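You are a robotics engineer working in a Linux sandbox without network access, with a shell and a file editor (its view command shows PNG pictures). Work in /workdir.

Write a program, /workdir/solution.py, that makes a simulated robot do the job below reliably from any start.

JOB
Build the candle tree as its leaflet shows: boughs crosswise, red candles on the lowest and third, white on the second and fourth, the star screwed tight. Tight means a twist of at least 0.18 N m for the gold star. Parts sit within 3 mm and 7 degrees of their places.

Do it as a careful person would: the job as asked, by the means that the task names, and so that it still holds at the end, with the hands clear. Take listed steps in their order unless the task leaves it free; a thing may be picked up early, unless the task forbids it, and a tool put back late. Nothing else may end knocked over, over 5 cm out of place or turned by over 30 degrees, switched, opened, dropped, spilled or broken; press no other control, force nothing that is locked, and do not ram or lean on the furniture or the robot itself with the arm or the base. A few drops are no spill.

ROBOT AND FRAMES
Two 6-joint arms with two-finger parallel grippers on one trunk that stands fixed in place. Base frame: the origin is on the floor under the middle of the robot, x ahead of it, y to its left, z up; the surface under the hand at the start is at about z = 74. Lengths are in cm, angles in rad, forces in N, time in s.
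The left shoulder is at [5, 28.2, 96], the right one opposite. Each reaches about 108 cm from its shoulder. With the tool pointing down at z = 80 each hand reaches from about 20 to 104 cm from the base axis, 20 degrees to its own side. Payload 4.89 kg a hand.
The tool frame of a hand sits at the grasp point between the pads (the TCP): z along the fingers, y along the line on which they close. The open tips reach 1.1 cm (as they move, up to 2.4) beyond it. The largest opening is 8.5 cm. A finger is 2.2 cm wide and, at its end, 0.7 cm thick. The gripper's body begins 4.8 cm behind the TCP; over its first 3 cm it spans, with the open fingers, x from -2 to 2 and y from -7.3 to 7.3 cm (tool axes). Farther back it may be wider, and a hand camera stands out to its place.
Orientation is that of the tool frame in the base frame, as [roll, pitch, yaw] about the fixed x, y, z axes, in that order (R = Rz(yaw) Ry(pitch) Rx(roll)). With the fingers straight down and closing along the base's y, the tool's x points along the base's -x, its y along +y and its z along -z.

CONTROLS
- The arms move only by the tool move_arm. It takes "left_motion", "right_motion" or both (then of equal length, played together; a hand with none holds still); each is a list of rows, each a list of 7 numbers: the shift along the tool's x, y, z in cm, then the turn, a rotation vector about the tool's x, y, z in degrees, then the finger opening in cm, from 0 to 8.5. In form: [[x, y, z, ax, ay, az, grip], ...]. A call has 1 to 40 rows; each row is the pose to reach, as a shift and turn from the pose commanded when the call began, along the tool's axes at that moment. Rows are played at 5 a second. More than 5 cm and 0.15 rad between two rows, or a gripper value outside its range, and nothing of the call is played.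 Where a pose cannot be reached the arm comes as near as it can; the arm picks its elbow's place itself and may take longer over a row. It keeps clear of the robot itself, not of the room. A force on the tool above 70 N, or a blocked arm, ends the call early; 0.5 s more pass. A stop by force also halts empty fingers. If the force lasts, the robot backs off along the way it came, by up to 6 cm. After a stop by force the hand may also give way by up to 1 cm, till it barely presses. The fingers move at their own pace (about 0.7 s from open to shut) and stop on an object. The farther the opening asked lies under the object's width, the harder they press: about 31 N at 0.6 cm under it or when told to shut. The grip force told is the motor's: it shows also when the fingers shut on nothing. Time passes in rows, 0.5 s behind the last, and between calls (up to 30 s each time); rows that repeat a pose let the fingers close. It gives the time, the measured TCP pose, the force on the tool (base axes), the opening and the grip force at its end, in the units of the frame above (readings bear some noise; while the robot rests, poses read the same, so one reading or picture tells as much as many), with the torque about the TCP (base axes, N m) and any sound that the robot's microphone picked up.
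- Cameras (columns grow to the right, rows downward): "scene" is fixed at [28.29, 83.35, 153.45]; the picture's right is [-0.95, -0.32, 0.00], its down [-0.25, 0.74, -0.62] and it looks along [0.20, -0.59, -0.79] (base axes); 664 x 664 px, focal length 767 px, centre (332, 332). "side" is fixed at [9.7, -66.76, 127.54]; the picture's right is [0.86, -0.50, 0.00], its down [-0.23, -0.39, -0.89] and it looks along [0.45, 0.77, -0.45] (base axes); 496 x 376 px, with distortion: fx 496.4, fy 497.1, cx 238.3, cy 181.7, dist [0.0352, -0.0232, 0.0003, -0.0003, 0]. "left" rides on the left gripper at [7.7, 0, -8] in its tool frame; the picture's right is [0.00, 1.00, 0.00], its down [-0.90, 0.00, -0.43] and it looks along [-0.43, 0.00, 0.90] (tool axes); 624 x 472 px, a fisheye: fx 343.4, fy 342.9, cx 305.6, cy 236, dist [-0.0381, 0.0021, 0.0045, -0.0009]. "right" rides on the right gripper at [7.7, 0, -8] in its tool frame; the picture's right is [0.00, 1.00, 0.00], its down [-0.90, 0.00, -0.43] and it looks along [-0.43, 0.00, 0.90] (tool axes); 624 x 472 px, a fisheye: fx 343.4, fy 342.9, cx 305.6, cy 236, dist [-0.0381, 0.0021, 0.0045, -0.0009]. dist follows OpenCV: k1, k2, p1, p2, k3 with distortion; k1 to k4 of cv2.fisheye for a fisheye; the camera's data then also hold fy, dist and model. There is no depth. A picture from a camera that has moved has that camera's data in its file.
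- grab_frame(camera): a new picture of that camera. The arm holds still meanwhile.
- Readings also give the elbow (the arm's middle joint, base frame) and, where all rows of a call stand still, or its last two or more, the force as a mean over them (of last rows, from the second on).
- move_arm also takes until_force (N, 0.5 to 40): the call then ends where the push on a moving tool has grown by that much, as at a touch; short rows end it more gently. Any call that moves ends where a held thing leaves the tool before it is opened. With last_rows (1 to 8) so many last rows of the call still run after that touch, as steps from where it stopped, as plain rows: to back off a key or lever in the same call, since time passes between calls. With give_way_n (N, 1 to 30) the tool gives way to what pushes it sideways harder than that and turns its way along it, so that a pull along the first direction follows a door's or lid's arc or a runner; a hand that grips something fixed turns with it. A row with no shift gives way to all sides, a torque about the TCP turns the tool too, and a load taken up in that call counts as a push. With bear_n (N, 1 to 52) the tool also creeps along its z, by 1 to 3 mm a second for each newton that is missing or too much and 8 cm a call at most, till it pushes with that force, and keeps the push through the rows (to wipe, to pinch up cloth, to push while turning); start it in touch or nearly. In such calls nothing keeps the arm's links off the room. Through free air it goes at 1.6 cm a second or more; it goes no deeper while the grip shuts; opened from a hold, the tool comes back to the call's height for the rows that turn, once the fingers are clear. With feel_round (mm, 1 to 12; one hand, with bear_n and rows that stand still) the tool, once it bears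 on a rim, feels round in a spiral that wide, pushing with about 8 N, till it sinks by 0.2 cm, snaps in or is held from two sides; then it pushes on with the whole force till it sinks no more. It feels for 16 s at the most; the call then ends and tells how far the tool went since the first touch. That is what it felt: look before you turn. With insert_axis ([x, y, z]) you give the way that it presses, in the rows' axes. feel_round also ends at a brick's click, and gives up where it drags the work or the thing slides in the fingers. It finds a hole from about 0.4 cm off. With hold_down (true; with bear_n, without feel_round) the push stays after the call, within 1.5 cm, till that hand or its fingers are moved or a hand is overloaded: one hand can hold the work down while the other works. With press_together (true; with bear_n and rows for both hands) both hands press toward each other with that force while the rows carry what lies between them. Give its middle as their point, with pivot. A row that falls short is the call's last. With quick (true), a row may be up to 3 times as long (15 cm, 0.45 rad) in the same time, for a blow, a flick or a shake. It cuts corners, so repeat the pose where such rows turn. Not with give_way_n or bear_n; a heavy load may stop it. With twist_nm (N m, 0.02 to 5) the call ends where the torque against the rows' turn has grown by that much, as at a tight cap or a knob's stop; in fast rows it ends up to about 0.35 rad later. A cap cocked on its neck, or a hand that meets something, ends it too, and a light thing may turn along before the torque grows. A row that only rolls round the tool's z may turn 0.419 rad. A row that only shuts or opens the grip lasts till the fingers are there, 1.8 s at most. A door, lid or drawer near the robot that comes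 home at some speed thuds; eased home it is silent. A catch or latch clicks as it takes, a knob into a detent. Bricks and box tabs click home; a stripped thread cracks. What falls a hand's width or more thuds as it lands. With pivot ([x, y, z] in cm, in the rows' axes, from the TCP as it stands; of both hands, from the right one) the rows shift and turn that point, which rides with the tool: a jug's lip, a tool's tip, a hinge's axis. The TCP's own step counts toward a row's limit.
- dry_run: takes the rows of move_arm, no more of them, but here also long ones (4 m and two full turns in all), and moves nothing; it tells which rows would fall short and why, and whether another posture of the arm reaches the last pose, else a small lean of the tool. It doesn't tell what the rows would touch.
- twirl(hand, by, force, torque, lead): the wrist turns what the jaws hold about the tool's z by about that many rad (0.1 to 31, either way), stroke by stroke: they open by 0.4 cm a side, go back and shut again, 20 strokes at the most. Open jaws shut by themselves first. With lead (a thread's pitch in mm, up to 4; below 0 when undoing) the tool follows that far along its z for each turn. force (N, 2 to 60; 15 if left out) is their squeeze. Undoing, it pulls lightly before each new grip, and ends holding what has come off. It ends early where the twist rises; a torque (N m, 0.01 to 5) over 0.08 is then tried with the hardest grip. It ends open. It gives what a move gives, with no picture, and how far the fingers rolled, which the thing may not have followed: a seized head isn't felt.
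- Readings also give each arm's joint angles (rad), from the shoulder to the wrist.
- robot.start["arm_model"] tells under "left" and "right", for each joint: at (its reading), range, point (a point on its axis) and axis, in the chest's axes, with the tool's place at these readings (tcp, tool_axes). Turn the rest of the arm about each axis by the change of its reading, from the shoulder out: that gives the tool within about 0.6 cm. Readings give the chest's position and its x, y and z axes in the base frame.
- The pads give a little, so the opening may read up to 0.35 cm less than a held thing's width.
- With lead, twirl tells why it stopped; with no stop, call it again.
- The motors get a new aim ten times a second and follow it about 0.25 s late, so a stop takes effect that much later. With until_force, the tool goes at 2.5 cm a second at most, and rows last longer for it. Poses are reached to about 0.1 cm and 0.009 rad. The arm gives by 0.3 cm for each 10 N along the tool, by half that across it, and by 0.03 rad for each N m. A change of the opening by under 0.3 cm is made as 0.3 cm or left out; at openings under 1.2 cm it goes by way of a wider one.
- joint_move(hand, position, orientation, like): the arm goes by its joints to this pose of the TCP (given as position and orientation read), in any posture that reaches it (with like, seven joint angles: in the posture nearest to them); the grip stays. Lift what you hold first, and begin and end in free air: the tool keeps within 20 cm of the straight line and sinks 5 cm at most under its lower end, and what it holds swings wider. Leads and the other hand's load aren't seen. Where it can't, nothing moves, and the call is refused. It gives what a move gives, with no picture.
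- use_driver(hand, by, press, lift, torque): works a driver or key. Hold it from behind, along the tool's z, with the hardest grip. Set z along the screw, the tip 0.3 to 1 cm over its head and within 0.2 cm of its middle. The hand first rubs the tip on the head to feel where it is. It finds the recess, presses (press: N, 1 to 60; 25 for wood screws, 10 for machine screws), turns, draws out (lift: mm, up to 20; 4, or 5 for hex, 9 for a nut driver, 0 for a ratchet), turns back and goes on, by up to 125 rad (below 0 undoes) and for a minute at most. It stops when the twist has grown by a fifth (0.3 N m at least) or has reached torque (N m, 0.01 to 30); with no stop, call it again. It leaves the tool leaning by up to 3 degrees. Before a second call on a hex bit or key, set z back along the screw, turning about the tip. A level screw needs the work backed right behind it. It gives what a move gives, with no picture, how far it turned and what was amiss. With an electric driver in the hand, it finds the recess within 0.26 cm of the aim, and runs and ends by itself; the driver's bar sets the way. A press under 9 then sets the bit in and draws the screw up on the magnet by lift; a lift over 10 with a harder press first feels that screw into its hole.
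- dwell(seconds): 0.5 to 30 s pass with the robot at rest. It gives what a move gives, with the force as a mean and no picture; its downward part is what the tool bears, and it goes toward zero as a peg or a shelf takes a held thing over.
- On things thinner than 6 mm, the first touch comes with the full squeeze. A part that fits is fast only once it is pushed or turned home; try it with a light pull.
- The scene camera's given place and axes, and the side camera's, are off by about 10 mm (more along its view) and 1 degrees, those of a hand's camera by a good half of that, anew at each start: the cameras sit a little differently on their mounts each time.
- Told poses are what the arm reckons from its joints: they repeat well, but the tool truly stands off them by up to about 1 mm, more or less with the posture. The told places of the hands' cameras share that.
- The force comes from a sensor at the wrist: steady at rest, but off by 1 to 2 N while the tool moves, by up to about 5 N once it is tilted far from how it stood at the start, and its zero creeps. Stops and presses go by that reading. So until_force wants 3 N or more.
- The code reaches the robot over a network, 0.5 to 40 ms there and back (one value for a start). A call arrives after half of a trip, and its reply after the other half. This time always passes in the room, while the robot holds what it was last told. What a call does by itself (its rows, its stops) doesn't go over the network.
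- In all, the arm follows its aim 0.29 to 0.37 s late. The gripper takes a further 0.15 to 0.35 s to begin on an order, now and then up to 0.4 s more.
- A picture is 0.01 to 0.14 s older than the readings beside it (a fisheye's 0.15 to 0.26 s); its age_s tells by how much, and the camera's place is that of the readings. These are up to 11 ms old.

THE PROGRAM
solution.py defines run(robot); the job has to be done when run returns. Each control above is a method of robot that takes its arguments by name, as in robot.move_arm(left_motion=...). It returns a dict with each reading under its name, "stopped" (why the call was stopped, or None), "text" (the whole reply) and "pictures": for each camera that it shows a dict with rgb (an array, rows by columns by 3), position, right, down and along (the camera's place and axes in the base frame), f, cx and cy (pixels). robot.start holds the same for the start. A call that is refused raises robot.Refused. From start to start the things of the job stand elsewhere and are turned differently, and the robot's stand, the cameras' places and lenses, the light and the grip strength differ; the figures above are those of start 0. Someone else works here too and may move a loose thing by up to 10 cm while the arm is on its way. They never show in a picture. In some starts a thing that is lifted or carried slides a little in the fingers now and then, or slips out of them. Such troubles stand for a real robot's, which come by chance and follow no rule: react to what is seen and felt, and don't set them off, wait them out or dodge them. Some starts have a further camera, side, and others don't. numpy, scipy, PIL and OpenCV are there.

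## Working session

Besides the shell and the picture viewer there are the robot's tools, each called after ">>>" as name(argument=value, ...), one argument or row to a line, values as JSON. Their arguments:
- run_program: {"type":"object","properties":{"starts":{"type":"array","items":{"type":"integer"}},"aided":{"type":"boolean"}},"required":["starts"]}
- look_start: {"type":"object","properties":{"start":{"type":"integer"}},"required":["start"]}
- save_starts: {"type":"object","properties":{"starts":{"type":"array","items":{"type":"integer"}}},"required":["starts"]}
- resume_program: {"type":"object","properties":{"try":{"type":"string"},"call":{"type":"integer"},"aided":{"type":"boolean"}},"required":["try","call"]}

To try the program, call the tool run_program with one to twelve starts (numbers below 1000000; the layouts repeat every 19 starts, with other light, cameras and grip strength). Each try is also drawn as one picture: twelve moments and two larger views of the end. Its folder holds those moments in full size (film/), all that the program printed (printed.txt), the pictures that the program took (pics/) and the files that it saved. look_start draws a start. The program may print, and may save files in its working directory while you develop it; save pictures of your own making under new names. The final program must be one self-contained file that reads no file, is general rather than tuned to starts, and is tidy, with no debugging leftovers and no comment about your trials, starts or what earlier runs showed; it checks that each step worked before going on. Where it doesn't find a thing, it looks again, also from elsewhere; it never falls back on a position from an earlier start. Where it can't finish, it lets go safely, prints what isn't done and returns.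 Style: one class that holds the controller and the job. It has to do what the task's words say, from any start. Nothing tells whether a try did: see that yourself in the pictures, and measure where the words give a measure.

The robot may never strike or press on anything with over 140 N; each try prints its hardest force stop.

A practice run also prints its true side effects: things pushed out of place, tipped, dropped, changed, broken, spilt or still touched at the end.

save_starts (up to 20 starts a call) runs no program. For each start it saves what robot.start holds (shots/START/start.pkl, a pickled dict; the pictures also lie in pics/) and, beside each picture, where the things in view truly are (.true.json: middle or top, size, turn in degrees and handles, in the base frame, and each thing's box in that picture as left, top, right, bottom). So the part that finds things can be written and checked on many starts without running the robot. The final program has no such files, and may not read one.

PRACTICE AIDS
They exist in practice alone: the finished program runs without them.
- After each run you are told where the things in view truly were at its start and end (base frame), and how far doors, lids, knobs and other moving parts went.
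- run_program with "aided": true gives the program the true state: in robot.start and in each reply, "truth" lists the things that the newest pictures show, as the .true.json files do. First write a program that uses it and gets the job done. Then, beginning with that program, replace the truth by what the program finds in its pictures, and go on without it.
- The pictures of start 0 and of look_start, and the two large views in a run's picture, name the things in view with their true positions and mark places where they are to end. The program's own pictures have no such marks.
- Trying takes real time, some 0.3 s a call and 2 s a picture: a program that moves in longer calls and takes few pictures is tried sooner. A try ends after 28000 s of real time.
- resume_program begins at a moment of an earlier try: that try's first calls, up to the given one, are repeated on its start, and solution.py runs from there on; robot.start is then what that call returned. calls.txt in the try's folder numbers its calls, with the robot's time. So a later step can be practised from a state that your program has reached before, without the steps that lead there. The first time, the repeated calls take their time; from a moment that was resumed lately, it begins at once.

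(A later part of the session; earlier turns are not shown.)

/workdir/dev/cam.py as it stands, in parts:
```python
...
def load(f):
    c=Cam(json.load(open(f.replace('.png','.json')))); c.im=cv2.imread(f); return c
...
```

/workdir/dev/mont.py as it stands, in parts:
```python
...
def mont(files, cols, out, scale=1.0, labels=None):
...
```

>>> run_program(
  starts=[4,9,11,15,16,18],
  aided=true,
)

```text
start 4: the program ran to its end; ended at 81 s after 74 calls; force stops 0; side effects: none; picture: runs/008_start4/film.png
truly, at the start (base frame, cm): red tree stand middle [55.8, 18.0, 85.5], turned -95.0 degrees; longest green bough middle [64.6, 55.3, 74.6], turned -3.0 degrees; red candle middle [55.0, 5.9, 77.3], turned 69.0 degrees; red candle middle [57.7, 0.1, 77.3], turned 69.0 degrees; wooden bead middle [38.6, 4.6, 75.2], turned -167.0 degrees; long green bough middle [43.8, 63.3, 74.6], turned 5.0 degrees; white candle middle [51.9, -2.5, 77.3], turned 69.0 degrees; white candle middle [54.5, -8.3, 77.3], turned 69.0 degrees; wooden bead middle [59.2, -14.9, 75.2], turned -31.0 degrees; middle green bough middle [57.2, 36.4, 74.6], turned 79.0 degrees; red candle middle [50.3, -6.7, 77.3], turned 69.0 degrees; red candle middle [59.2, 4.3, 77.3], turned 69.0 degrees; wooden bead middle [49.0, 35.0, 75.2], turned -145.0 degrees; short green bough middle [64.6, 41.0, 74.6], turned 98.0 degrees; white candle middle [53.4, 1.7, 77.3], turned 69.0 degrees; white candle middle [56.1, -4.1, 77.3], turned 69.0 degrees
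truly, at the end (base frame, cm): red tree stand middle [55.8, 18.0, 85.5], turned -95.0 degrees; longest green bough middle [64.6, 55.3, 74.6], turned -3.0 degrees; red candle middle [55.0, 5.9, 77.3], turned 69.0 degrees; red candle middle [57.7, 0.1, 77.3], turned 69.0 degrees; wooden bead middle [38.6, 4.6, 75.2], turned -167.0 degrees; long green bough middle [43.8, 63.3, 74.6], turned 5.0 degrees; white candle middle [51.9, -2.5, 77.3], turned 69.0 degrees; white candle middle [54.5, -8.3, 77.3], turned 69.0 degrees; wooden bead middle [59.2, -14.9, 75.2], turned -31.0 degrees; middle green bough middle [57.2, 36.4, 74.6], turned 79.0 degrees; red candle middle [50.3, -6.7, 77.3], turned 69.0 degrees; red candle middle [59.2, 4.3, 77.3], turned 69.0 degrees; wooden bead middle [49.0, 35.0, 75.2], turned -145.0 degrees; short green bough middle [64.6, 41.0, 74.6], turned 98.0 degrees; white candle middle [53.4, 1.7, 77.3], turned 69.0 degrees; white candle middle [56.1, -4.1, 77.3], turned 69.0 degrees

start 9: the program ran to its end; ended at 83 s after 74 calls; force stops 0; side effects: none; picture: runs/008_start9/film.png
truly, at the start (base frame, cm): red tree stand middle [61.2, 23.1, 85.5], turned 152.0 degrees; longest green bough middle [55.6, 44.9, 74.6], turned 2.0 degrees; red candle middle [59.4, -3.1, 77.3], turned 63.0 degrees; red candle middle [61.3, -9.2, 77.3], turned 63.0 degrees; wooden bead middle [44.3, 2.0, 75.2], turned -176.0 degrees; long green bough middle [63.0, 56.1, 74.6], turned 3.0 degrees; white candle middle [55.3, -11.1, 77.3], turned 63.0 degrees; white candle middle [57.2, -17.2, 77.3], turned 63.0 degrees; wooden bead middle [48.5, 12.5, 75.2], turned -58.0 degrees; middle green bough middle [49.0, 37.0, 74.6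], turned -11.0 degrees; red candle middle [53.2, -15.1, 77.3], turned 63.0 degrees; red candle middle [63.4, -5.1, 77.3], turned 63.0 degrees; wooden bead middle [51.5, -27.0, 75.2], turned -158.0 degrees; short green bough middle [57.1, 50.7, 74.6], turned -1.0 degrees; white candle middle [57.3, -7.1, 77.3], turned 63.0 degrees; white candle middle [59.3, -13.2, 77.3], turned 63.0 degrees
truly, at the end (base frame, cm): red tree stand middle [61.2, 23.1, 85.5], turned 152.0 degrees; longest green bough middle [55.6, 44.9, 74.6], turned 2.0 degrees; red candle middle [59.4, -3.1, 77.3], turned 63.0 degrees; red candle middle [61.3, -9.2, 77.3], turned 63.0 degrees; wooden bead middle [44.3, 2.0, 75.2], turned -176.0 degrees; long green bough middle [63.0, 56.1, 74.6], turned 3.0 degrees; white candle middle [55.3, -11.1, 77.3], turned 63.0 degrees; white candle middle [57.2, -17.2, 77.3], turned 63.0 degrees; wooden bead middle [48.5, 12.5, 75.2], turned -58.0 degrees; middle green bough middle [49.0, 37.0, 74.6], turned -11.0 degrees; red candle middle [53.2, -15.1, 77.3], turned 63.0 degrees; red candle middle [63.4, -5.1, 77.3], turned 63.0 degrees; wooden bead middle [51.5, -27.0, 75.2], turned -158.0 degrees; short green bough middle [57.1, 50.7, 74.6], turned -1.0 degrees; white candle middle [57.3, -7.1, 77.3], turned 63.0 degrees; white candle middle [59.3, -13.2, 77.3], turned 63.0 degrees

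start 11: the program ran to its end; ended at 82 s after 74 calls; force stops 0; side effects: none; picture: runs/008_start11/film.png
truly, at the start (base frame, cm): red tree stand middle [63.8, 12.4, 85.5], turned 167.0 degrees; longest green bough middle [60.9, 49.9, 74.6], turned 2.0 degrees; red candle middle [63.2, 0.8, 77.3], turned 90.0 degrees; red candle middle [67.7, -3.7, 77.3], turned 90.0 degrees; wooden bead middle [51.4, 25.3, 75.2], turned 94.0 degrees; long green bough middle [57.6, 61.0, 74.6], turned -1.0 degrees; white candle middle [63.2, -8.2, 77.3], turned 90.0 degrees; white candle middle [67.7, -12.7, 77.3], turned 90.0 degrees; wooden bead middle [51.9, -3.2, 75.2], turned 141.0 degrees; middle green bough middle [54.9, 44.2, 74.6], turned -2.0 degrees; red candle middle [63.2, -12.7, 77.3], turned 90.0 degrees; red candle middle [67.7, 0.8, 77.3], turned 90.0 degrees; wooden bead middle [40.9, 9.5, 75.2], turned 104.0 degrees; short green bough middle [50.5, 55.8, 74.6], turned 1.0 degrees; white candle middle [63.2, -3.7, 77.3], turned 90.0 degrees; white candle middle [67.7, -8.2, 77.3], turned 90.0 degrees
truly, at the end (base frame, cm): red tree stand middle [63.8, 12.4, 85.5], turned 167.0 degrees; longest green bough middle [60.9, 49.9, 74.6], turned 2.0 degrees; red candle middle [63.2, 0.8, 77.3], turned 90.0 degrees; red candle middle [67.7, -3.7, 77.3], turned 90.0 degrees; wooden bead middle [51.4, 25.3, 75.2], turned 94.0 degrees; long green bough middle [57.6, 61.0, 74.6], turned -1.0 degrees; white candle middle [63.2, -8.2, 77.3], turned 90.0 degrees; white candle middle [67.7, -12.7, 77.3], turned 90.0 degrees; wooden bead middle [51.9, -3.2, 75.2], turned 141.0 degrees; middle green bough middle [54.9, 44.2, 74.6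], turned -2.0 degrees; red candle middle [63.2, -12.7, 77.3], turned 90.0 degrees; red candle middle [67.7, 0.8, 77.3], turned 90.0 degrees; wooden bead middle [40.9, 9.5, 75.2], turned 104.0 degrees; short green bough middle [50.5, 55.8, 74.6], turned 1.0 degrees; white candle middle [63.2, -3.7, 77.3], turned 90.0 degrees; white candle middle [67.7, -8.2, 77.3], turned 90.0 degrees

start 15: the program ran to its end; ended at 84 s after 74 calls; force stops 0; side effects: none; picture: runs/008_start15/film.png
truly, at the start (base frame, cm): red tree stand middle [34.8, 34.9, 85.5], turned 155.0 degrees; longest green bough middle [41.8, 53.6, 74.6], turned -1.0 degrees; red candle middle [48.1, 12.1, 77.3], turned 54.0 degrees; red candle middle [49.2, 5.8, 77.3], turned 54.0 degrees; wooden bead middle [31.8, -12.3, 75.2], turned -121.0 degrees; long green bough middle [44.1, 67.2, 74.6], turned -4.0 degrees; white candle middle [42.9, 4.8, 77.3], turned 54.0 degrees; white candle middle [43.9, -1.5, 77.3], turned 54.0 degrees; wooden bead middle [44.2, -8.2, 75.2], turned -81.0 degrees; middle green bough middle [46.3, 47.0, 74.6], turned 0.0 degrees; red candle middle [40.3, 1.1, 77.3], turned 54.0 degrees; red candle middle [51.8, 9.5, 77.3], turned 54.0 degrees; wooden bead middle [39.3, -11.9, 75.2], turned 0.0 degrees; short green bough middle [41.9, 59.8, 74.6], turned -1.0 degrees; white candle middle [45.5, 8.5, 77.3], turned 54.0 degrees; white candle middle [46.5, 2.2, 77.3], turned 54.0 degrees
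truly, at the end (base frame, cm): red tree stand middle [34.8, 34.9, 85.5], turned 155.0 degrees; longest green bough middle [41.8, 53.6, 74.6], turned -1.0 degrees; red candle middle [48.1, 12.1, 77.3], turned 54.0 degrees; red candle middle [49.2, 5.8, 77.3], turned 54.0 degrees; wooden bead middle [31.8, -12.3, 75.2], turned -121.0 degrees; long green bough middle [44.1, 67.2, 74.6], turned -4.0 degrees; white candle middle [42.9, 4.8, 77.3], turned 54.0 degrees; white candle middle [43.9, -1.5, 77.3], turned 54.0 degrees; wooden bead middle [44.2, -8.2, 75.2], turned -81.0 degrees; middle green bough middle [46.3, 47.0, 74.6], turned 0.0 degrees; red candle middle [40.3, 1.1, 77.3], turned 54.0 degrees; red candle middle [51.8, 9.5, 77.3], turned 54.0 degrees; wooden bead middle [39.3, -11.9, 75.2], turned 0.0 degrees; short green bough middle [41.9, 59.8, 74.6], turned -1.0 degrees; white candle middle [45.5, 8.5, 77.3], turned 54.0 degrees; white candle middle [46.5, 2.2, 77.3], turned 54.0 degrees

start 16: the program ran to its end; ended at 78 s after 74 calls; force stops 0; side effects: none; picture: runs/008_start16/film.png
truly, at the start (base frame, cm): red tree stand middle [53.6, 10.6, 85.5], turned -2.0 degrees; longest green bough middle [56.2, 38.3, 74.6], turned -4.0 degrees; red candle middle [50.2, -19.2, 77.3], turned 119.0 degrees; red candle middle [56.3, -20.9, 77.3], turned 119.0 degrees; wooden bead middle [43.6, -32.8, 75.2], turned 160.0 degrees; long green bough middle [42.6, 45.6, 74.6], turned 4.0 degrees; white candle middle [54.6, -27.1, 77.3], turned 119.0 degrees; white candle middle [60.7, -28.8, 77.3], turned 119.0 degrees; wooden bead middle [75.5, -21.2, 75.2], turned 131.0 degrees; middle green bough middle [64.3, 22.1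, 74.6], turned -92.0 degrees; red candle middle [56.8, -31.0, 77.3], turned 119.0 degrees; red candle middle [54.2, -17.0, 77.3], turned 119.0 degrees; wooden bead middle [52.3, -0.9, 75.2], turned -41.0 degrees; short green bough middle [42.0, 11.7, 74.6], turned -88.0 degrees; white candle middle [52.4, -23.1, 77.3], turned 119.0 degrees; white candle middle [58.5, -24.9, 77.3], turned 119.0 degrees
truly, at the end (base frame, cm): red tree stand middle [53.6, 10.6, 85.5], turned -2.0 degrees; longest green bough middle [56.2, 38.3, 74.6], turned -4.0 degrees; red candle middle [50.2, -19.2, 77.3], turned 119.0 degrees; red candle middle [56.3, -20.9, 77.3], turned 119.0 degrees; wooden bead middle [43.6, -32.8, 75.2], turned 160.0 degrees; long green bough middle [42.6, 45.6, 74.6], turned 4.0 degrees; white candle middle [54.6, -27.1, 77.3], turned 119.0 degrees; white candle middle [60.7, -28.8, 77.3], turned 119.0 degrees; wooden bead middle [75.5, -21.2, 75.2], turned 131.0 degrees; middle green bough middle [64.3, 22.1, 74.6], turned -92.0 degrees; red candle middle [56.8, -31.0, 77.3], turned 119.0 degrees; red candle middle [54.2, -17.0, 77.3], turned 119.0 degrees; wooden bead middle [52.3, -0.9, 75.2], turned -41.0 degrees; short green bough middle [42.0, 11.7, 74.6], turned -88.0 degrees; white candle middle [52.4, -23.1, 77.3], turned 119.0 degrees; white candle middle [58.5, -24.9, 77.3], turned 119.0 degrees

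start 18: the program ran to its end; ended at 81 s after 74 calls; force stops 0; side effects: none; picture: runs/008_start18/film.png
truly, at the start (base frame, cm): red tree stand middle [52.8, 8.9, 85.5], turned 2.0 degrees; longest green bough middle [62.3, 30.9, 74.6], turned 88.0 degrees; red candle middle [57.7, -8.6, 77.3], turned 96.0 degrees; red candle middle [62.6, -12.6, 77.3], turned 96.0 degrees; wooden bead middle [53.7, -28.6, 75.2], turned -106.0 degrees; long green bough middle [42.3, 51.9, 74.6], turned -3.0 degrees; white candle middle [58.6, -17.5, 77.3], turned 96.0 degrees; white candle middle [63.6, -21.5, 77.3], turned 96.0 degrees; wooden bead middle [43.6, -20.3, 75.2], turned 138.0 degrees; middle green bough middle [36.9, 2.4, 74.6], turned -75.0 degrees; red candle middle [59.1, -22.0, 77.3], turned 96.0 degrees; red candle middle [62.2, -8.1, 77.3], turned 96.0 degrees; wooden bead middle [50.9, -4.5, 75.2], turned 2.0 degrees; short green bough middle [46.1, 39.6, 74.6], turned 9.0 degrees; white candle middle [58.2, -13.1, 77.3], turned 96.0 degrees; white candle middle [63.1, -17.1, 77.3], turned 96.0 degrees
truly, at the end (base frame, cm): red tree stand middle [52.8, 8.9, 85.5], turned 2.0 degrees; longest green bough middle [62.3, 30.9, 74.6], turned 88.0 degrees; red candle middle [57.7, -8.6, 77.3], turned 96.0 degrees; red candle middle [62.6, -12.6, 77.3], turned 96.0 degrees; wooden bead middle [53.7, -28.6, 75.2], turned -106.0 degrees; long green bough middle [42.3, 51.9, 74.6], turned -3.0 degrees; white candle middle [58.6, -17.5, 77.3], turned 96.0 degrees; white candle middle [63.6, -21.5, 77.3], turned 96.0 degrees; wooden bead middle [43.6, -20.3, 75.2], turned 138.0 degrees; middle green bough middle [36.9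, 2.4, 74.6], turned -75.0 degrees; red candle middle [59.1, -22.0, 77.3], turned 96.0 degrees; red candle middle [62.2, -8.1, 77.3], turned 96.0 degrees; wooden bead middle [50.9, -4.5, 75.2], turned 2.0 degrees; short green bough middle [46.1, 39.6, 74.6], turned 9.0 degrees; white candle middle [58.2, -13.1, 77.3], turned 96.0 degrees; white candle middle [63.1, -17.1, 77.3], turned 96.0 degrees
```

```bash
cd /workdir; cat runs/008_start4/out.txt | cut -c1-900
```

```text
(42, 46, 76.8) 0 -25 {'stopped': None, 'left hand would fall short': "row 2 (row 2: the arm would meet the robot's body; short by 7.8 cm and 0.0 rad; no clear posture reaches the last pose from here; it does with the tool turned by [-0.175, 0.192, -0.07] rad about the base axes)", 'pictures': {}}
(46, 46, 76.8) 0 -36 {'stopped': None, 'left hand would fall short': "row 2 (row 2: the arm would meet the robot's body; short by 11.1 cm and 0.0 rad; no clear posture reaches the last pose from here; it does with the tool turned by [-0.209, 0.0, -0.157] rad about the base axes)", 'pictures': {}}
(50, 46, 76.8) 0 -36 {'stopped': None, 'every row is in reach': '', 'pictures': {}}
(33, 24, 76.8) 0 -36 {'stopped': None, 'left hand would fall short': "row 2 (row 2: the arm would meet the robot's body; short by 17.6 cm and 0.0 rad; another posture of the arm reaches the last pose)", 'pictures': {}}
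(38, 48, 76.8) 178 -36 {'stopped': None, 'every row is in reach': '', 'pictures': {}}
(30, 48, 76.8) 0 0 {'stopped': None, 'left hand would fall short': "row 2 (row 2: the arm would meet the robot's body; short by 6.0 cm and 0.0 rad; no clear posture reaches the last pose from here; it does with the tool turned by [-0.192, 0.192, 0.0] rad about the base axes)", 'pictures': {}}
(90, -30, 76.8) 0 0 {'stopped': None, 'left hand would fall short': 'row 1, 2 (row 1: joint 3 at its end (1 is at the shoulder); short by 28.1 cm and 0.0 rad; no clear posture reaches the last pose from here)', 'pictures': {}}
(50, 30, 80) 0 0 {'stopped': None, 'every row is in reach': '', 'pictures': {}}
```

```bash
cd /workdir && ls && ls dev runs && cat dev/cam.py dev/base.py dev/cal0.py dev/mont.py
```

```text
dev
pics
runs
shots
solution.py
start0
dev:
base.py
cal0.py
cal003.pkl
cal1.py
cam.py
m1.png
m2.png
meas.py
mont.py

runs:
002_start0
003_start0
004_start0
005_start0
006_start0
007_start1
007_start12
007_start13
007_start14
007_start2
007_start3
007_start5
007_start6
007_start7
007_start8
008_start11
008_start15
008_start16
008_start18
008_start4
008_start9
import numpy as np, cv2, json
class Cam:
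    def __init__(s,p):
        s.p=np.array(p['position'],float); s.R=np.array([p['right'],p['down'],p['along']],float)
        s.fx=p['f']; s.fy=p.get('fy',p['f']); s.cx=p['cx']; s.cy=p['cy']; s.k=np.array(p.get('dist',[0,0,0,0,0])); s.fish=p.get('model')=='fisheye'
    def proj(s,X):
        q=(np.asarray(X,float)-s.p)@s.R.T
        if s.fish:
            r=np.hypot(q[...,0],q[...,1])+1e-12; t=np.arctan2(r,q[...,2]); k=s.k
            d=t*(1+k[0]*t**2+k[1]*t**4+k[2]*t**6+k[3]*t**8)/r
        else: d=1/q[...,2]
        return np.stack([s.cx+s.fx*q[...,0]*d,s.cy+s.fy*q[...,1]*d],-1)
    def ray(s,uv):
        uv=np.asarray(uv,float); x=(uv[...,0]-s.cx)/s.fx; y=(uv[...,1]-s.cy)/s.fy
        if s.fish:
            r=np.hypot(x,y)+1e-12; t=r.copy(); k=s.k
            for _ in range(8): t=r/(1+k[0]*t**2+k[1]*t**4+k[2]*t**6+k[3]*t**8)
            d=np.stack([x/r*np.sin(t),y/r*np.sin(t),np.cos(t)],-1)
        else:
            d=np.stack([x,y,np.ones_like(x)],-1); d/=np.linalg.norm(d,axis=-1,keepdims=True)
        return d@s.R
    def hit(s,uv,z):
        d=s.ray(uv); return s.p+d*((z-s.p[2])/d[...,2])[...,None]
def load(f):
    c=Cam(json.load(open(f.replace('.png','.json')))); c.im=cv2.imread(f); return c
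def tri(pairs):
    A=np.zeros((3,3)); b=np.zeros(3)
    for c,uv in pairs:
        d=c.ray(uv); M=np.eye(3)-np.outer(d,d); A+=M; b+=M@c.p
    return np.linalg.solve(A,b)
import numpy as np, cv2, pickle
from scipy.spatial.transform import Rotation as Rot
DOWN=np.diag([-1.,1.,-1.])
def rz(d): return Rot.from_euler('z',d,degrees=True).as_matrix()
def ry(d): return Rot.from_euler('y',d,degrees=True).as_matrix()
def rx(d): return Rot.from_euler('x',d,degrees=True).as_matrix()
class B:
    def __init__(s,robot):
        s.r=robot; s.last=robot.start; s.g={h:min(8.5,s.last[h+'_width']) for h in('left','right')}
    def pose(s,h):
        return np.array(s.last[h+'_position']),Rot.from_euler('xyz',s.last[h+'_orientation']).as_matrix()
    def go(s,h,p=None,R=None,g=None,step=4,**kw):
        p0,R0=s.pose(h)
        p=p0 if p is None else np.array(p,float); R=R0 if R is None else R
        if g is not None: s.g[h]=g
        d=R0.T@(p-p0); w=Rot.from_matrix(R0.T@R).as_rotvec()
        n=int(max(1,np.ceil(np.linalg.norm(d)/step),np.ceil(np.linalg.norm(w)/0.13)))
        rows=[[*map(float,d*k/n),*map(float,np.degrees(w)*k/n),s.g[h]] for k in range(1,n+1)]
        s.last=s.r.move_arm(**{h+'_motion':rows},**kw)
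        p1,R1=s.pose(h)
        print(h,'->',p.round(2),'err',(p1-p).round(2),np.degrees(Rot.from_matrix(R.T@R1).as_rotvec()).round(2),s.last['stopped'],s.last[h+'_ft_force'],s.last[h+'_width'],list(s.last.get('pictures',{})),s.last['clock'])
        return s.last
    def look(s,h,target,dist,R):
        cam=np.array(target)-dist*(R@np.array([-0.43,0,0.903]))
        s.go(h,cam-R@np.array([7.7,0,-8]),R)
        return s.r.grab_frame(camera=h)
    def pic(s,h,tag=''):
        s.last=s.r.dwell(seconds=0.5)
        p=s.r.grab_frame(camera=h)['pictures'][h]
        if not hasattr(s,'log'): s.log=[]
        s.log.append(dict(tag=tag,hand=h,pic=p,read={k:v for k,v in s.last.items() if k not in('pictures','text')}))
        if h in s.g: print('  settled',s.last[h+'_position'],s.last[h+'_orientation'])
    def save(s): pickle.dump(s.log,open('log.pkl','wb'))
def ori(yaw,tilt): return rz(yaw)@ry(tilt)@DOWN
def truth(b,name):
    t=b.r.grab_frame(camera='scene')['truth'] if 0 else b.last['truth']
    return [x for x in t if name in x['name']]
def fine(b,h,p,R):
    b.go(h,p,R); b.go(h,p,R)
def show(b,name):
    print('   TRUTH',[(x['centre'],x['yaw'],x['tilt']) for x in truth(b,name)], b.last['text'].split('chest axes')[-1].split('\n')[1:])
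import sys,pickle,time; sys.path.insert(0,'dev')
from cam import *
from mont import *
from scipy.spatial.transform import Rotation as Rot
from scipy.optimize import least_squares
def cam_of(l,m=np.zeros(6)):
    c=Cam(l['pic']); U,_,V=np.linalg.svd(c.R); c.R=U@V
    c.p=c.p+m[:3]@c.R; c.R=Rot.from_rotvec(m[3:]).as_matrix()@c.R; c.im=l['pic']['rgb']; return c
RES=0.1
gx,gy=np.meshgrid(np.arange(20,95,RES),np.arange(-55,80,RES),indexing='ij')
def ortho(c,z=74):
    X=np.stack([gx,gy,np.full_like(gx,z)],-1); uv=c.proj(X).astype(np.float32)
    ok=np.zeros(c.im.shape[:2],np.uint8); ok[4:270,20:-20]=1; ok[270:420,215:395]=1
    v=cv2.remap(ok,uv,None,cv2.INTER_NEAREST)>0
    v&=np.hypot(gx-c.p[0],gy-c.p[1])<1.1*(c.p[2]-z)
    return cv2.remap(c.im,uv,None,cv2.INTER_CUBIC),v
def prep(c,z):
    o,v=ortho(c,z); f=cv2.GaussianBlur(o.astype(np.float32),(0,0),1.0)+8
    lg=np.log(f); a=lg[...,0]-lg[...,1]; b=lg[...,1]-lg[...,2]
    cand=v&(a>0.1)&(a<0.45)&(b>0.2)&(b<0.8)&(f[...,1]>70)
    a0,b0=np.median(a[cand]),np.median(b[cand])
    wood=(abs(a-a0)<0.1)&(abs(b-b0)<0.17)&v
    wood=cv2.morphologyEx(wood.astype(np.uint8),cv2.MORPH_OPEN,np.ones((9,9)))
    wood=cv2.morphologyEx(wood,cv2.MORPH_CLOSE,cv2.getStructuringElement(cv2.MORPH_ELLIPSE,(23,23)))
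    wood=cv2.erode(wood,np.ones((9,9)))
    g=lg[...,1]; g=g-cv2.GaussianBlur(g,(0,0),4)
    g=np.tanh(g/0.05)
    return g.astype(np.float32),wood>0,o
def matches(cs,z,S):
    P=[prep(c,z) for c in cs]; out=[]; H=24
    for r in range(H+S,gx.shape[0]-H-S,30):
      for q in range(H+S,gx.shape[1]-H-S,30):
        ks=[k for k in range(len(cs)) if P[k][1][r-H:r+H+1,q-H:q+H+1].all()]
        for i in ks:
          for j in ks:
            if j<=i: continue
            m=cv2.matchTemplate(P[j][0][r-H-S:r+H+S+1,q-H-S:q+H+S+1],P[i][0][r-H:r+H+1,q-H:q+H+1],cv2.TM_CCOEFF_NORMED)
            a,b=np.unravel_index(m.argmax(),m.shape)
            if m[a,b]<0.6 or min(a,b)==0 or max(a,b)==2*S: continue
            n=m[a-1:a+2,b-1:b+2].astype(float)
            g=np.array([n[2,1]-n[0,1],n[1,2]-n[1,0]])/2; x=(n[2,2]+n[0,0]-n[0,2]-n[2,0])/4
            Hs=-np.array([[n[2,1]+n[0,1]-2*n[1,1],x],[x,n[1,2]+n[1,0]-2*n[1,1]]])
            if np.linalg.eigvalsh(Hs)[0]<0.002: continue
            d=np.linalg.solve(Hs,g)+[a-S,b-S]
            X=np.array([gx[r,q],gy[r,q],z]); Y=X+[d[0]*RES,d[1]*RES,0]
            out.append((i,j,cs[i].proj(X),cs[j].proj(Y),np.linalg.cholesky(Hs/(1.03-m[a,b])).T))
    return out,P
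def calib(L,freez=True):
    x=np.zeros(7)
    for S in (25,5):
        t=time.time()
        M,P=matches([cam_of(l,x[:6]) for l in L],74+x[6],S)
        I,J,U,V,W=[np.array(a) for a in zip(*M)]
        def res(x):
            A=np.zeros((len(I),3)); B=A.copy()
            for k,l in enumerate(L):
                c=cam_of(l,x[:6]); A[I==k]=c.hit(U[I==k],74+x[6]); B[J==k]=c.hit(V[J==k],74+x[6])
            return np.r_[np.einsum('nij,nj->ni',W,(A-B)[:,:2]).ravel(),x[6]*(0.01 if freez else 100)]
        for fs in ((0.3,0.05) if S>5 else (0.03,)):
            r=least_squares(res,x,loss='cauchy' if freez else 'soft_l1',f_scale=fs,x_scale=[1,1,1,.02,.02,.02,1]); x=r.x
        print(len(M),x[:3].round(3),np.degrees(x[3:6]).round(3),x[6].round(3),'mad',np.median(abs(r.fun)).round(4),round(time.time()-t,1))
    return x,P
if __name__=='__main__':
    L=pickle.load(open(sys.argv[1],'rb')); out={}
    for h in('left','right'):
        C=[l for l in L if l['tag']=='cal' and l['hand']==h]
        l=C[0]; R=Rot.from_euler('xyz',l['read'][h+'_orientation']).as_matrix(); print(R.T@(l['pic']['position']-l['read'][h+'_position']),(Cam(l['pic']).R@R).round(3).tolist())
        x,P=calib(C); calib(C,False)
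        out[h],_=calib([l for l in L if l['hand']==h and l['tag'] not in('grip','fing')])
    pickle.dump(out,open('dev/cal003.pkl','wb'))
    mont([np.uint8((p[0]*127+128)*p[1])[...,None].repeat(3,2) for p in P[:4]],2,'dev/m1.png',0.6)
import cv2, numpy as np, sys
def mont(files, cols, out, scale=1.0, labels=None):
    ims=[cv2.imread(f) if isinstance(f,str) else f for f in files]
    ims=[cv2.resize(i,None,fx=scale,fy=scale,interpolation=cv2.INTER_AREA if scale<1 else cv2.INTER_CUBIC) for i in ims]
    h=max(i.shape[0] for i in ims); w=max(i.shape[1] for i in ims)
    rows=(len(ims)+cols-1)//cols
    M=np.zeros((rows*h,cols*w,3),np.uint8)
    for k,i in enumerate(ims):
        r,c=divmod(k,cols); M[r*h:r*h+i.shape[0],c*w:c*w+i.shape[1]]=i
        lab=labels[k] if labels else (files[k] if isinstance(files[k],str) else str(k))
        cv2.putText(M,str(lab)[-32:],(c*w+3,r*h+14),0,0.45,(0,255,255),1)
    cv2.imwrite(out,M)
if __name__=='__main__':
    mont(sys.argv[4:],int(sys.argv[2]),sys.argv[1],float(sys.argv[3]))
```

```bash
cd /workdir && cat solution.py && cat dev/cal1.py | head -80 && cat shots/0/pics/*scene*.true.json | head -120; ls shots/0 shots/0/pics
```

```text
import numpy as np, cv2, pickle
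from scipy.spatial.transform import Rotation as Rot
DOWN=np.diag([-1.,1.,-1.])
def rz(d): return Rot.from_euler('z',d,degrees=True).as_matrix()
def ry(d): return Rot.from_euler('y',d,degrees=True).as_matrix()
def rx(d): return Rot.from_euler('x',d,degrees=True).as_matrix()
class B:
    def __init__(s,robot):
        s.r=robot; s.last=robot.start; s.g={h:min(8.5,s.last[h+'_width']) for h in('left','right')}
    def pose(s,h):
        return np.array(s.last[h+'_position']),Rot.from_euler('xyz',s.last[h+'_orientation']).as_matrix()
    def go(s,h,p=None,R=None,g=None,step=4,**kw):
        p0,R0=s.pose(h)
        p=p0 if p is None else np.array(p,float); R=R0 if R is None else R
        if g is not None: s.g[h]=g
        d=R0.T@(p-p0); w=Rot.from_matrix(R0.T@R).as_rotvec()
        n=int(max(1,np.ceil(np.linalg.norm(d)/step),np.ceil(np.linalg.norm(w)/0.13)))
        rows=[[*map(float,d*k/n),*map(float,np.degrees(w)*k/n),s.g[h]] for k in range(1,n+1)]
        s.last=s.r.move_arm(**{h+'_motion':rows},**kw)
        p1,R1=s.pose(h)
        0 and print(h,'->',p.round(2),'err',(p1-p).round(2),np.degrees(Rot.from_matrix(R.T@R1).as_rotvec()).round(2),s.last['stopped'],s.last[h+'_ft_force'],s.last[h+'_width'],list(s.last.get('pictures',{})),s.last['clock'])
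        return s.last
    def look(s,h,target,dist,R):
        cam=np.array(target)-dist*(R@np.array([-0.43,0,0.903]))
        s.go(h,cam-R@np.array([7.7,0,-8]),R)
        return s.r.grab_frame(camera=h)
    def pic(s,h,tag=''):
        s.last=s.r.dwell(seconds=0.5)
        p=s.r.grab_frame(camera=h)['pictures'][h]
        if not hasattr(s,'log'): s.log=[]
        s.log.append(dict(tag=tag,hand=h,pic=p,read={k:v for k,v in s.last.items() if k not in('pictures','text')}))
        if 0: print('  settled',s.last[h+'_position'],s.last[h+'_orientation'])
    def save(s): pickle.dump(s.log,open('log.pkl','wb'))
def ori(yaw,tilt): return rz(yaw)@ry(tilt)@DOWN
def truth(b,name):
    t=b.r.grab_frame(camera='scene')['truth'] if 0 else b.last['truth']
    return [x for x in t if name in x['name']]
def fine(b,h,p,R):
    b.go(h,p,R); b.go(h,p,R)
def show(b,name):
    print('   TRUTH',[(x['centre'],x['yaw'],x['tilt']) for x in truth(b,name)], b.last['text'].split('chest axes')[-1].split('\n')[1:])
def run(robot):
    b=B(robot); Z=np.array([0,0,1.]); out=[]
    park={'left':[42,62,112],'right':[42,-48,112]}
    for h in park: b.go(h,b.pose(h)[0]*[1,1,0]+112*Z,g=0); b.go(h,park[h])
    def view(h,x,y,yaw,tilt):
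        R=ori(yaw,tilt); b.go(h,np.array([x,y,116])-R@[7.7,0,-8],R); b.pic(h,'cal')
    for h,s,y0 in (('left',1,18),('right',-1,10)):
        for k in range(5,-1,-1): view(h,40+8*((k+(s>0))%2),y0+s*8*k,0,5)
        view(h,52,y0+s*2,s*80,0); view(h,66,y0+s*14,s*155,10); view(h,30,y0+s*14,0,-20); view(h,56,y0+s*30,-s*80,5)
        b.go(h,park[h],DOWN)
    b.save()
    h='left'; p0,R0=b.pose(h)
    for p,y,t in [((42,46,76.8),0,-25),((46,46,76.8),0,-36),((50,46,76.8),0,-36),((33,24,76.8),0,-36),((38,48,76.8),178,-36),((30,48,76.8),0,0),((90,-30,76.8),0,0),((50,30,80),0,0)]:
        rows=[[*map(float,R0.T@(np.array(q)-p0)),*map(float,np.degrees(Rot.from_matrix(R0.T@ori(y,t)).as_rotvec())),4] for q in ((p[0],p[1],104),p)]
        r=robot.dry_run(left_motion=rows); out.append(f"{p} {y} {t} {({k:v for k,v in r.items() if k not in('truth','text')})}")
    open('out.txt','w').write('\n'.join(out)+'\n')
from cal0 import *
L=pickle.load(open('runs/003_start0/log.pkl','rb')); C=pickle.load(open('dev/cal003.pkl','rb'))
AM=pickle.load(open('shots/0/start.pkl','rb'))['arm_model']
def fk(h,q):
    m=AM[h]; R=np.eye(3); t=np.array([0,0,96.]); P=[];A=[]
    for i in (0,1,3,4,5,6):
        p=np.array(m['point'][i]); a=np.array(m['axis'][i]); P.append(R@p+t); A.append(R@a)
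        r=Rot.from_rotvec(a*(q[i]-m['at'][i])).as_matrix(); t=t+R@(p-r@p); R=R@r
    return R@m['tcp']+t,R@np.array(m['tool_axes']).T,np.array(P),np.array(A)
for h in('left','right'):
    Lh=[l for l in L if l['hand']==h and l['tag'] not in('grip','fing')]
    F=[fk(h,l['read'][h+'_joint angles']) for l in Lh]
    print('fk err',np.abs([f[0]-l['read'][h+'_position'] for f,l in zip(F,Lh)]).max(0))
    print('mount',np.std([Rot.from_euler('xyz',l['read'][h+'_orientation']).as_matrix().T@(l['pic']['position']-l['read'][h+'_position']) for l in Lh],0))
    M,P=matches([cam_of(l,C[h][:6]) for l in Lh],74,5)
    I,J,U,V,W=[np.array(a) for a in zip(*M)]
    for mode in('mount','joint','free','intr'):
        def res(x):
            A=np.zeros((len(I),3)); B=A.copy()
            for k,l in enumerate(Lh):
                c=cam_of(l,x[:6])
                if mode=='joint':
                    w=F[k][3]*x[7:,None]*1e-3; c.p=c.p+np.cross(w,c.p-F[k][2]).sum(0); c.R=c.R@Rot.from_rotvec(w.sum(0)).as_matrix().T
                if mode=='free':
                    e=x[7+6*k:13+6*k]; c.p=c.p+e[:3]*0.05; c.R=c.R@Rot.from_rotvec(e[3:]*1e-3).as_matrix().T
                if mode=='intr':
                    c.fx+=x[7]*5;c.fy+=x[8]*5;c.cx+=x[9]*5;c.cy+=x[10]*5
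                A[I==k]=c.hit(U[I==k],74+x[6]); B[J==k]=c.hit(V[J==k],74+x[6])
            return np.r_[np.einsum('nij,nj->ni',W,(A-B)[:,:2]).ravel(),x[7:]*0.015]
        n={'mount':0,'joint':6,'free':6*len(Lh),'intr':4}[mode]
        r=least_squares(res,np.r_[C[h],np.zeros(n)],loss='cauchy',f_scale=0.03,x_scale='jac',max_nfev=25); x=r.x
        print(h,mode,x[:3].round(3),np.degrees(x[3:6]).round(3),x[6].round(3),'mad',np.median(abs(r.fun)).round(4),x[7:].round(2) if n<7 else x[7:].reshape(-1,6).std(0).round(2))
{"time_s": 0.0, "things": [{"name": "red tree stand", "centre": [50.3, 9.1, 85.5], "size": [13.0, 13.0, 23.1], "yaw": 103.0, "tilt": 0, "foot_top_z": [74.0, 97.1], "box": [307, 108, 400, 280]}, {"name": "longest green bough", "centre": [54.9, 44.5, 74.6], "size": [26.0, 3.0, 1.2], "yaw": 3.0, "tilt": 0, "foot_top_z": [74.0, 75.2], "box": [112, 402, 334, 483]}, {"name": "red candle", "centre": [64.8, -1.9, 77.3], "size": [1.3, 1.3, 5.4], "yaw": 87.0, "tilt": 0, "foot_top_z": [74.6, 80.0], "box": [280, 144, 290, 172]}, {"name": "red candle", "centre": [69.0, -6.6, 77.3], "size": [1.3, 1.3, 5.4], "yaw": 87.0, "tilt": 0, "foot_top_z": [74.6, 80.0], "box": [265, 120, 275, 147]}, {"name": "wooden bead", "centre": [56.3, 23.2, 75.2], "size": [3.0, 3.0, 2.5], "yaw": 64.0, "tilt": 0, "foot_top_z": [74.0, 76.5], "box": [266, 288, 289, 315]}, {"name": "long green bough", "centre": [50.7, 56.7, 74.6], "size": [22.0, 3.0, 1.2], "yaw": -4.0, "tilt": 0, "foot_top_z": [74.0, 75.2], "box": [113, 497, 314, 604]}, {"name": "white candle", "centre": [64.3, -10.9, 77.3], "size": [1.3, 1.3, 5.4], "yaw": 87.0, "tilt": 0, "foot_top_z": [74.6, 80.0], "box": [304, 110, 312, 138]}, {"name": "white candle", "centre": [68.5, -15.6, 77.3], "size": [1.3, 1.3, 5.4], "yaw": 87.0, "tilt": 0, "foot_top_z":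 [74.6, 80.0], "box": [289, 88, 298, 115]}, {"name": "wooden bead", "centre": [38.4, -16.8, 75.2], "size": [3.0, 3.0, 2.5], "yaw": 76.0, "tilt": 0, "foot_top_z": [74.0, 76.5], "box": [465, 137, 486, 159]}, {"name": "middle green bough", "centre": [62.6, 32.1, 74.6], "size": [18.0, 3.0, 1.2], "yaw": -8.0, "tilt": 0, "foot_top_z": [74.0, 75.2], "box": [140, 307, 274, 381]}, {"name": "red candle", "centre": [64.0, -15.4, 77.3], "size": [1.3, 1.3, 5.4], "yaw": 87.0, "tilt": 0, "foot_top_z": [74.6, 80.0], "box": [315, 94, 323, 121]}, {"name": "red candle", "centre": [69.3, -2.1, 77.3], "size": [1.3, 1.3, 5.4], "yaw": 87.0, "tilt": 0, "foot_top_z": [74.6, 80.0], "box": [253, 135, 263, 165]}, {"name": "wooden bead", "centre": [79.0, -14.2, 75.2], "size": [3.0, 3.0, 2.5], "yaw": -139.0, "tilt": 0, "foot_top_z": [74.0, 76.5], "box": [222, 95, 241, 117]}, {"name": "short green bough", "centre": [64.3, 50.5, 74.6], "size": [14.0, 3.0, 1.2], "yaw": 0.0, "tilt": 0, "foot_top_z": [74.0, 75.2], "box": [61, 430, 187, 493]}, {"name": "white candle", "centre": [64.5, -6.4, 77.3], "size": [1.3, 1.3, 5.4], "yaw": 87.0, "tilt": 0, "foot_top_z": [74.6, 80.0], "box": [292, 125, 301, 154]}, {"name": "white candle", "centre": [68.8, -11.1, 77.3], "size": [1.3, 1.3, 5.4], "yaw": 87.0, "tilt": 0, "foot_top_z": [74.6, 80.0], "box": [277, 102, 287, 131]}]}shots/0:
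pics
start.pkl

shots/0/pics:
000_left.json
000_left.png
000_left.true.json
000_right.json
000_right.png
000_right.true.json
000_scene.json
000_scene.png
000_scene.true.json
000_side.json
000_side.png
000_side.true.json
```

```bash
cd /workdir && cat > dev/v1.py <<'E'
import sys,pickle; sys.path.insert(0,'dev')
from mont import *
L=pickle.load(open(sys.argv[1]+'/log.pkl','rb'))
mont([l['pic']['rgb'][...,::-1].copy() for l in L],5,'dev/m1.png',0.55)
E
python dev/v1.py runs/008_start4; python -c "
import pickle
s=pickle.load(open('shots/0/start.pkl','rb')); print(s.keys()); print(s['arm_model'])"
```

```text
dict_keys(['stopped', 'text', 'clock', 'left_position', 'left_orientation', 'left_ft_force', 'left_ft_torque', 'left_width', 'left_finger_force', 'left_joint angles', 'left_elbow', 'right_position', 'right_orientation', 'right_ft_force', 'right_ft_torque', 'right_width', 'right_finger_force', 'right_joint angles', 'right_elbow', 'chest position', 'chest axes', 'pictures', 'arm_model'])
{'left': {'at': [0.07138, 0.37298, 0.0, 1.4961, 1.86872, 1.57062, 0.07208], 'range': [[-2.96706, 2.96706], [-1.65806, 1.95477], [0.0, 0.0], [0.03491, 2.86234], [-1.15192, 4.76475], [-2.96706, 2.96706], [-3.05433, 3.05433]], 'point': [[6.0, 42.0, 0.0], [5.02, 28.23, 0.0], [5.02, 28.23, 0.0], [21.4, 40.2, 39.58], [58.77, 37.52, 28.06], [57.86, 24.86, 28.06], [67.83, 24.14, 18.06]], 'axis': [[0.0, 0.0, -1.0], [0.0713, 0.9975, 0.0], [0.0, 0.0, 0.0], [0.0713, 0.9975, 0.0], [-0.0713, -0.9975, 0.0], [0.9975, -0.0713, -0.0003], [0.0003, 0.0001, 1.0]], 'slides': [False, False, False, False, False, False, False], 'tcp': [67.83, 24.14, 3.85], 'tool_axes': [[-1.0, -0.0007, 0.0003], [-0.0007, 1.0, -0.0001], [-0.0003, -0.0001, -1.0]]}, 'right': {'at': [-0.01798, -0.17628, 0.0, 1.85022, 1.6736, 1.56992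, -0.01763], 'range': [[-2.96706, 2.96706], [-1.65806, 1.95477], [0.0, 0.0], [0.03491, 2.86234], [-1.15192, 4.76475], [-2.96706, 2.96706], [-3.05433, 3.05433]], 'point': [[6.0, -42.0, 0.0], [6.25, -28.2, 0.0], [6.25, -28.2, 0.0], [-1.44, -41.17, 41.84], [37.55, -41.87, 37.8], [37.77, -29.17, 37.8], [47.77, -29.34, 27.8]], 'axis': [[0.0, 0.0, 1.0], [0.0179, 0.9998, 0.0], [0.0, 0.0, 0.0], [0.0179, 0.9998, 0.0], [-0.0179, -0.9998, 0.0], [-0.9998, 0.0179, 0.0004], [-0.0004, 0.0008, -1.0]], 'slides': [False, False, False, False, False, False, False], 'tcp': [47.76, -29.33, 13.59], 'tool_axes': [[-1.0, 0.0003, 0.0004], [0.0003, 1.0, 0.0008], [-0.0004, 0.0008, -1.0]]}}
```

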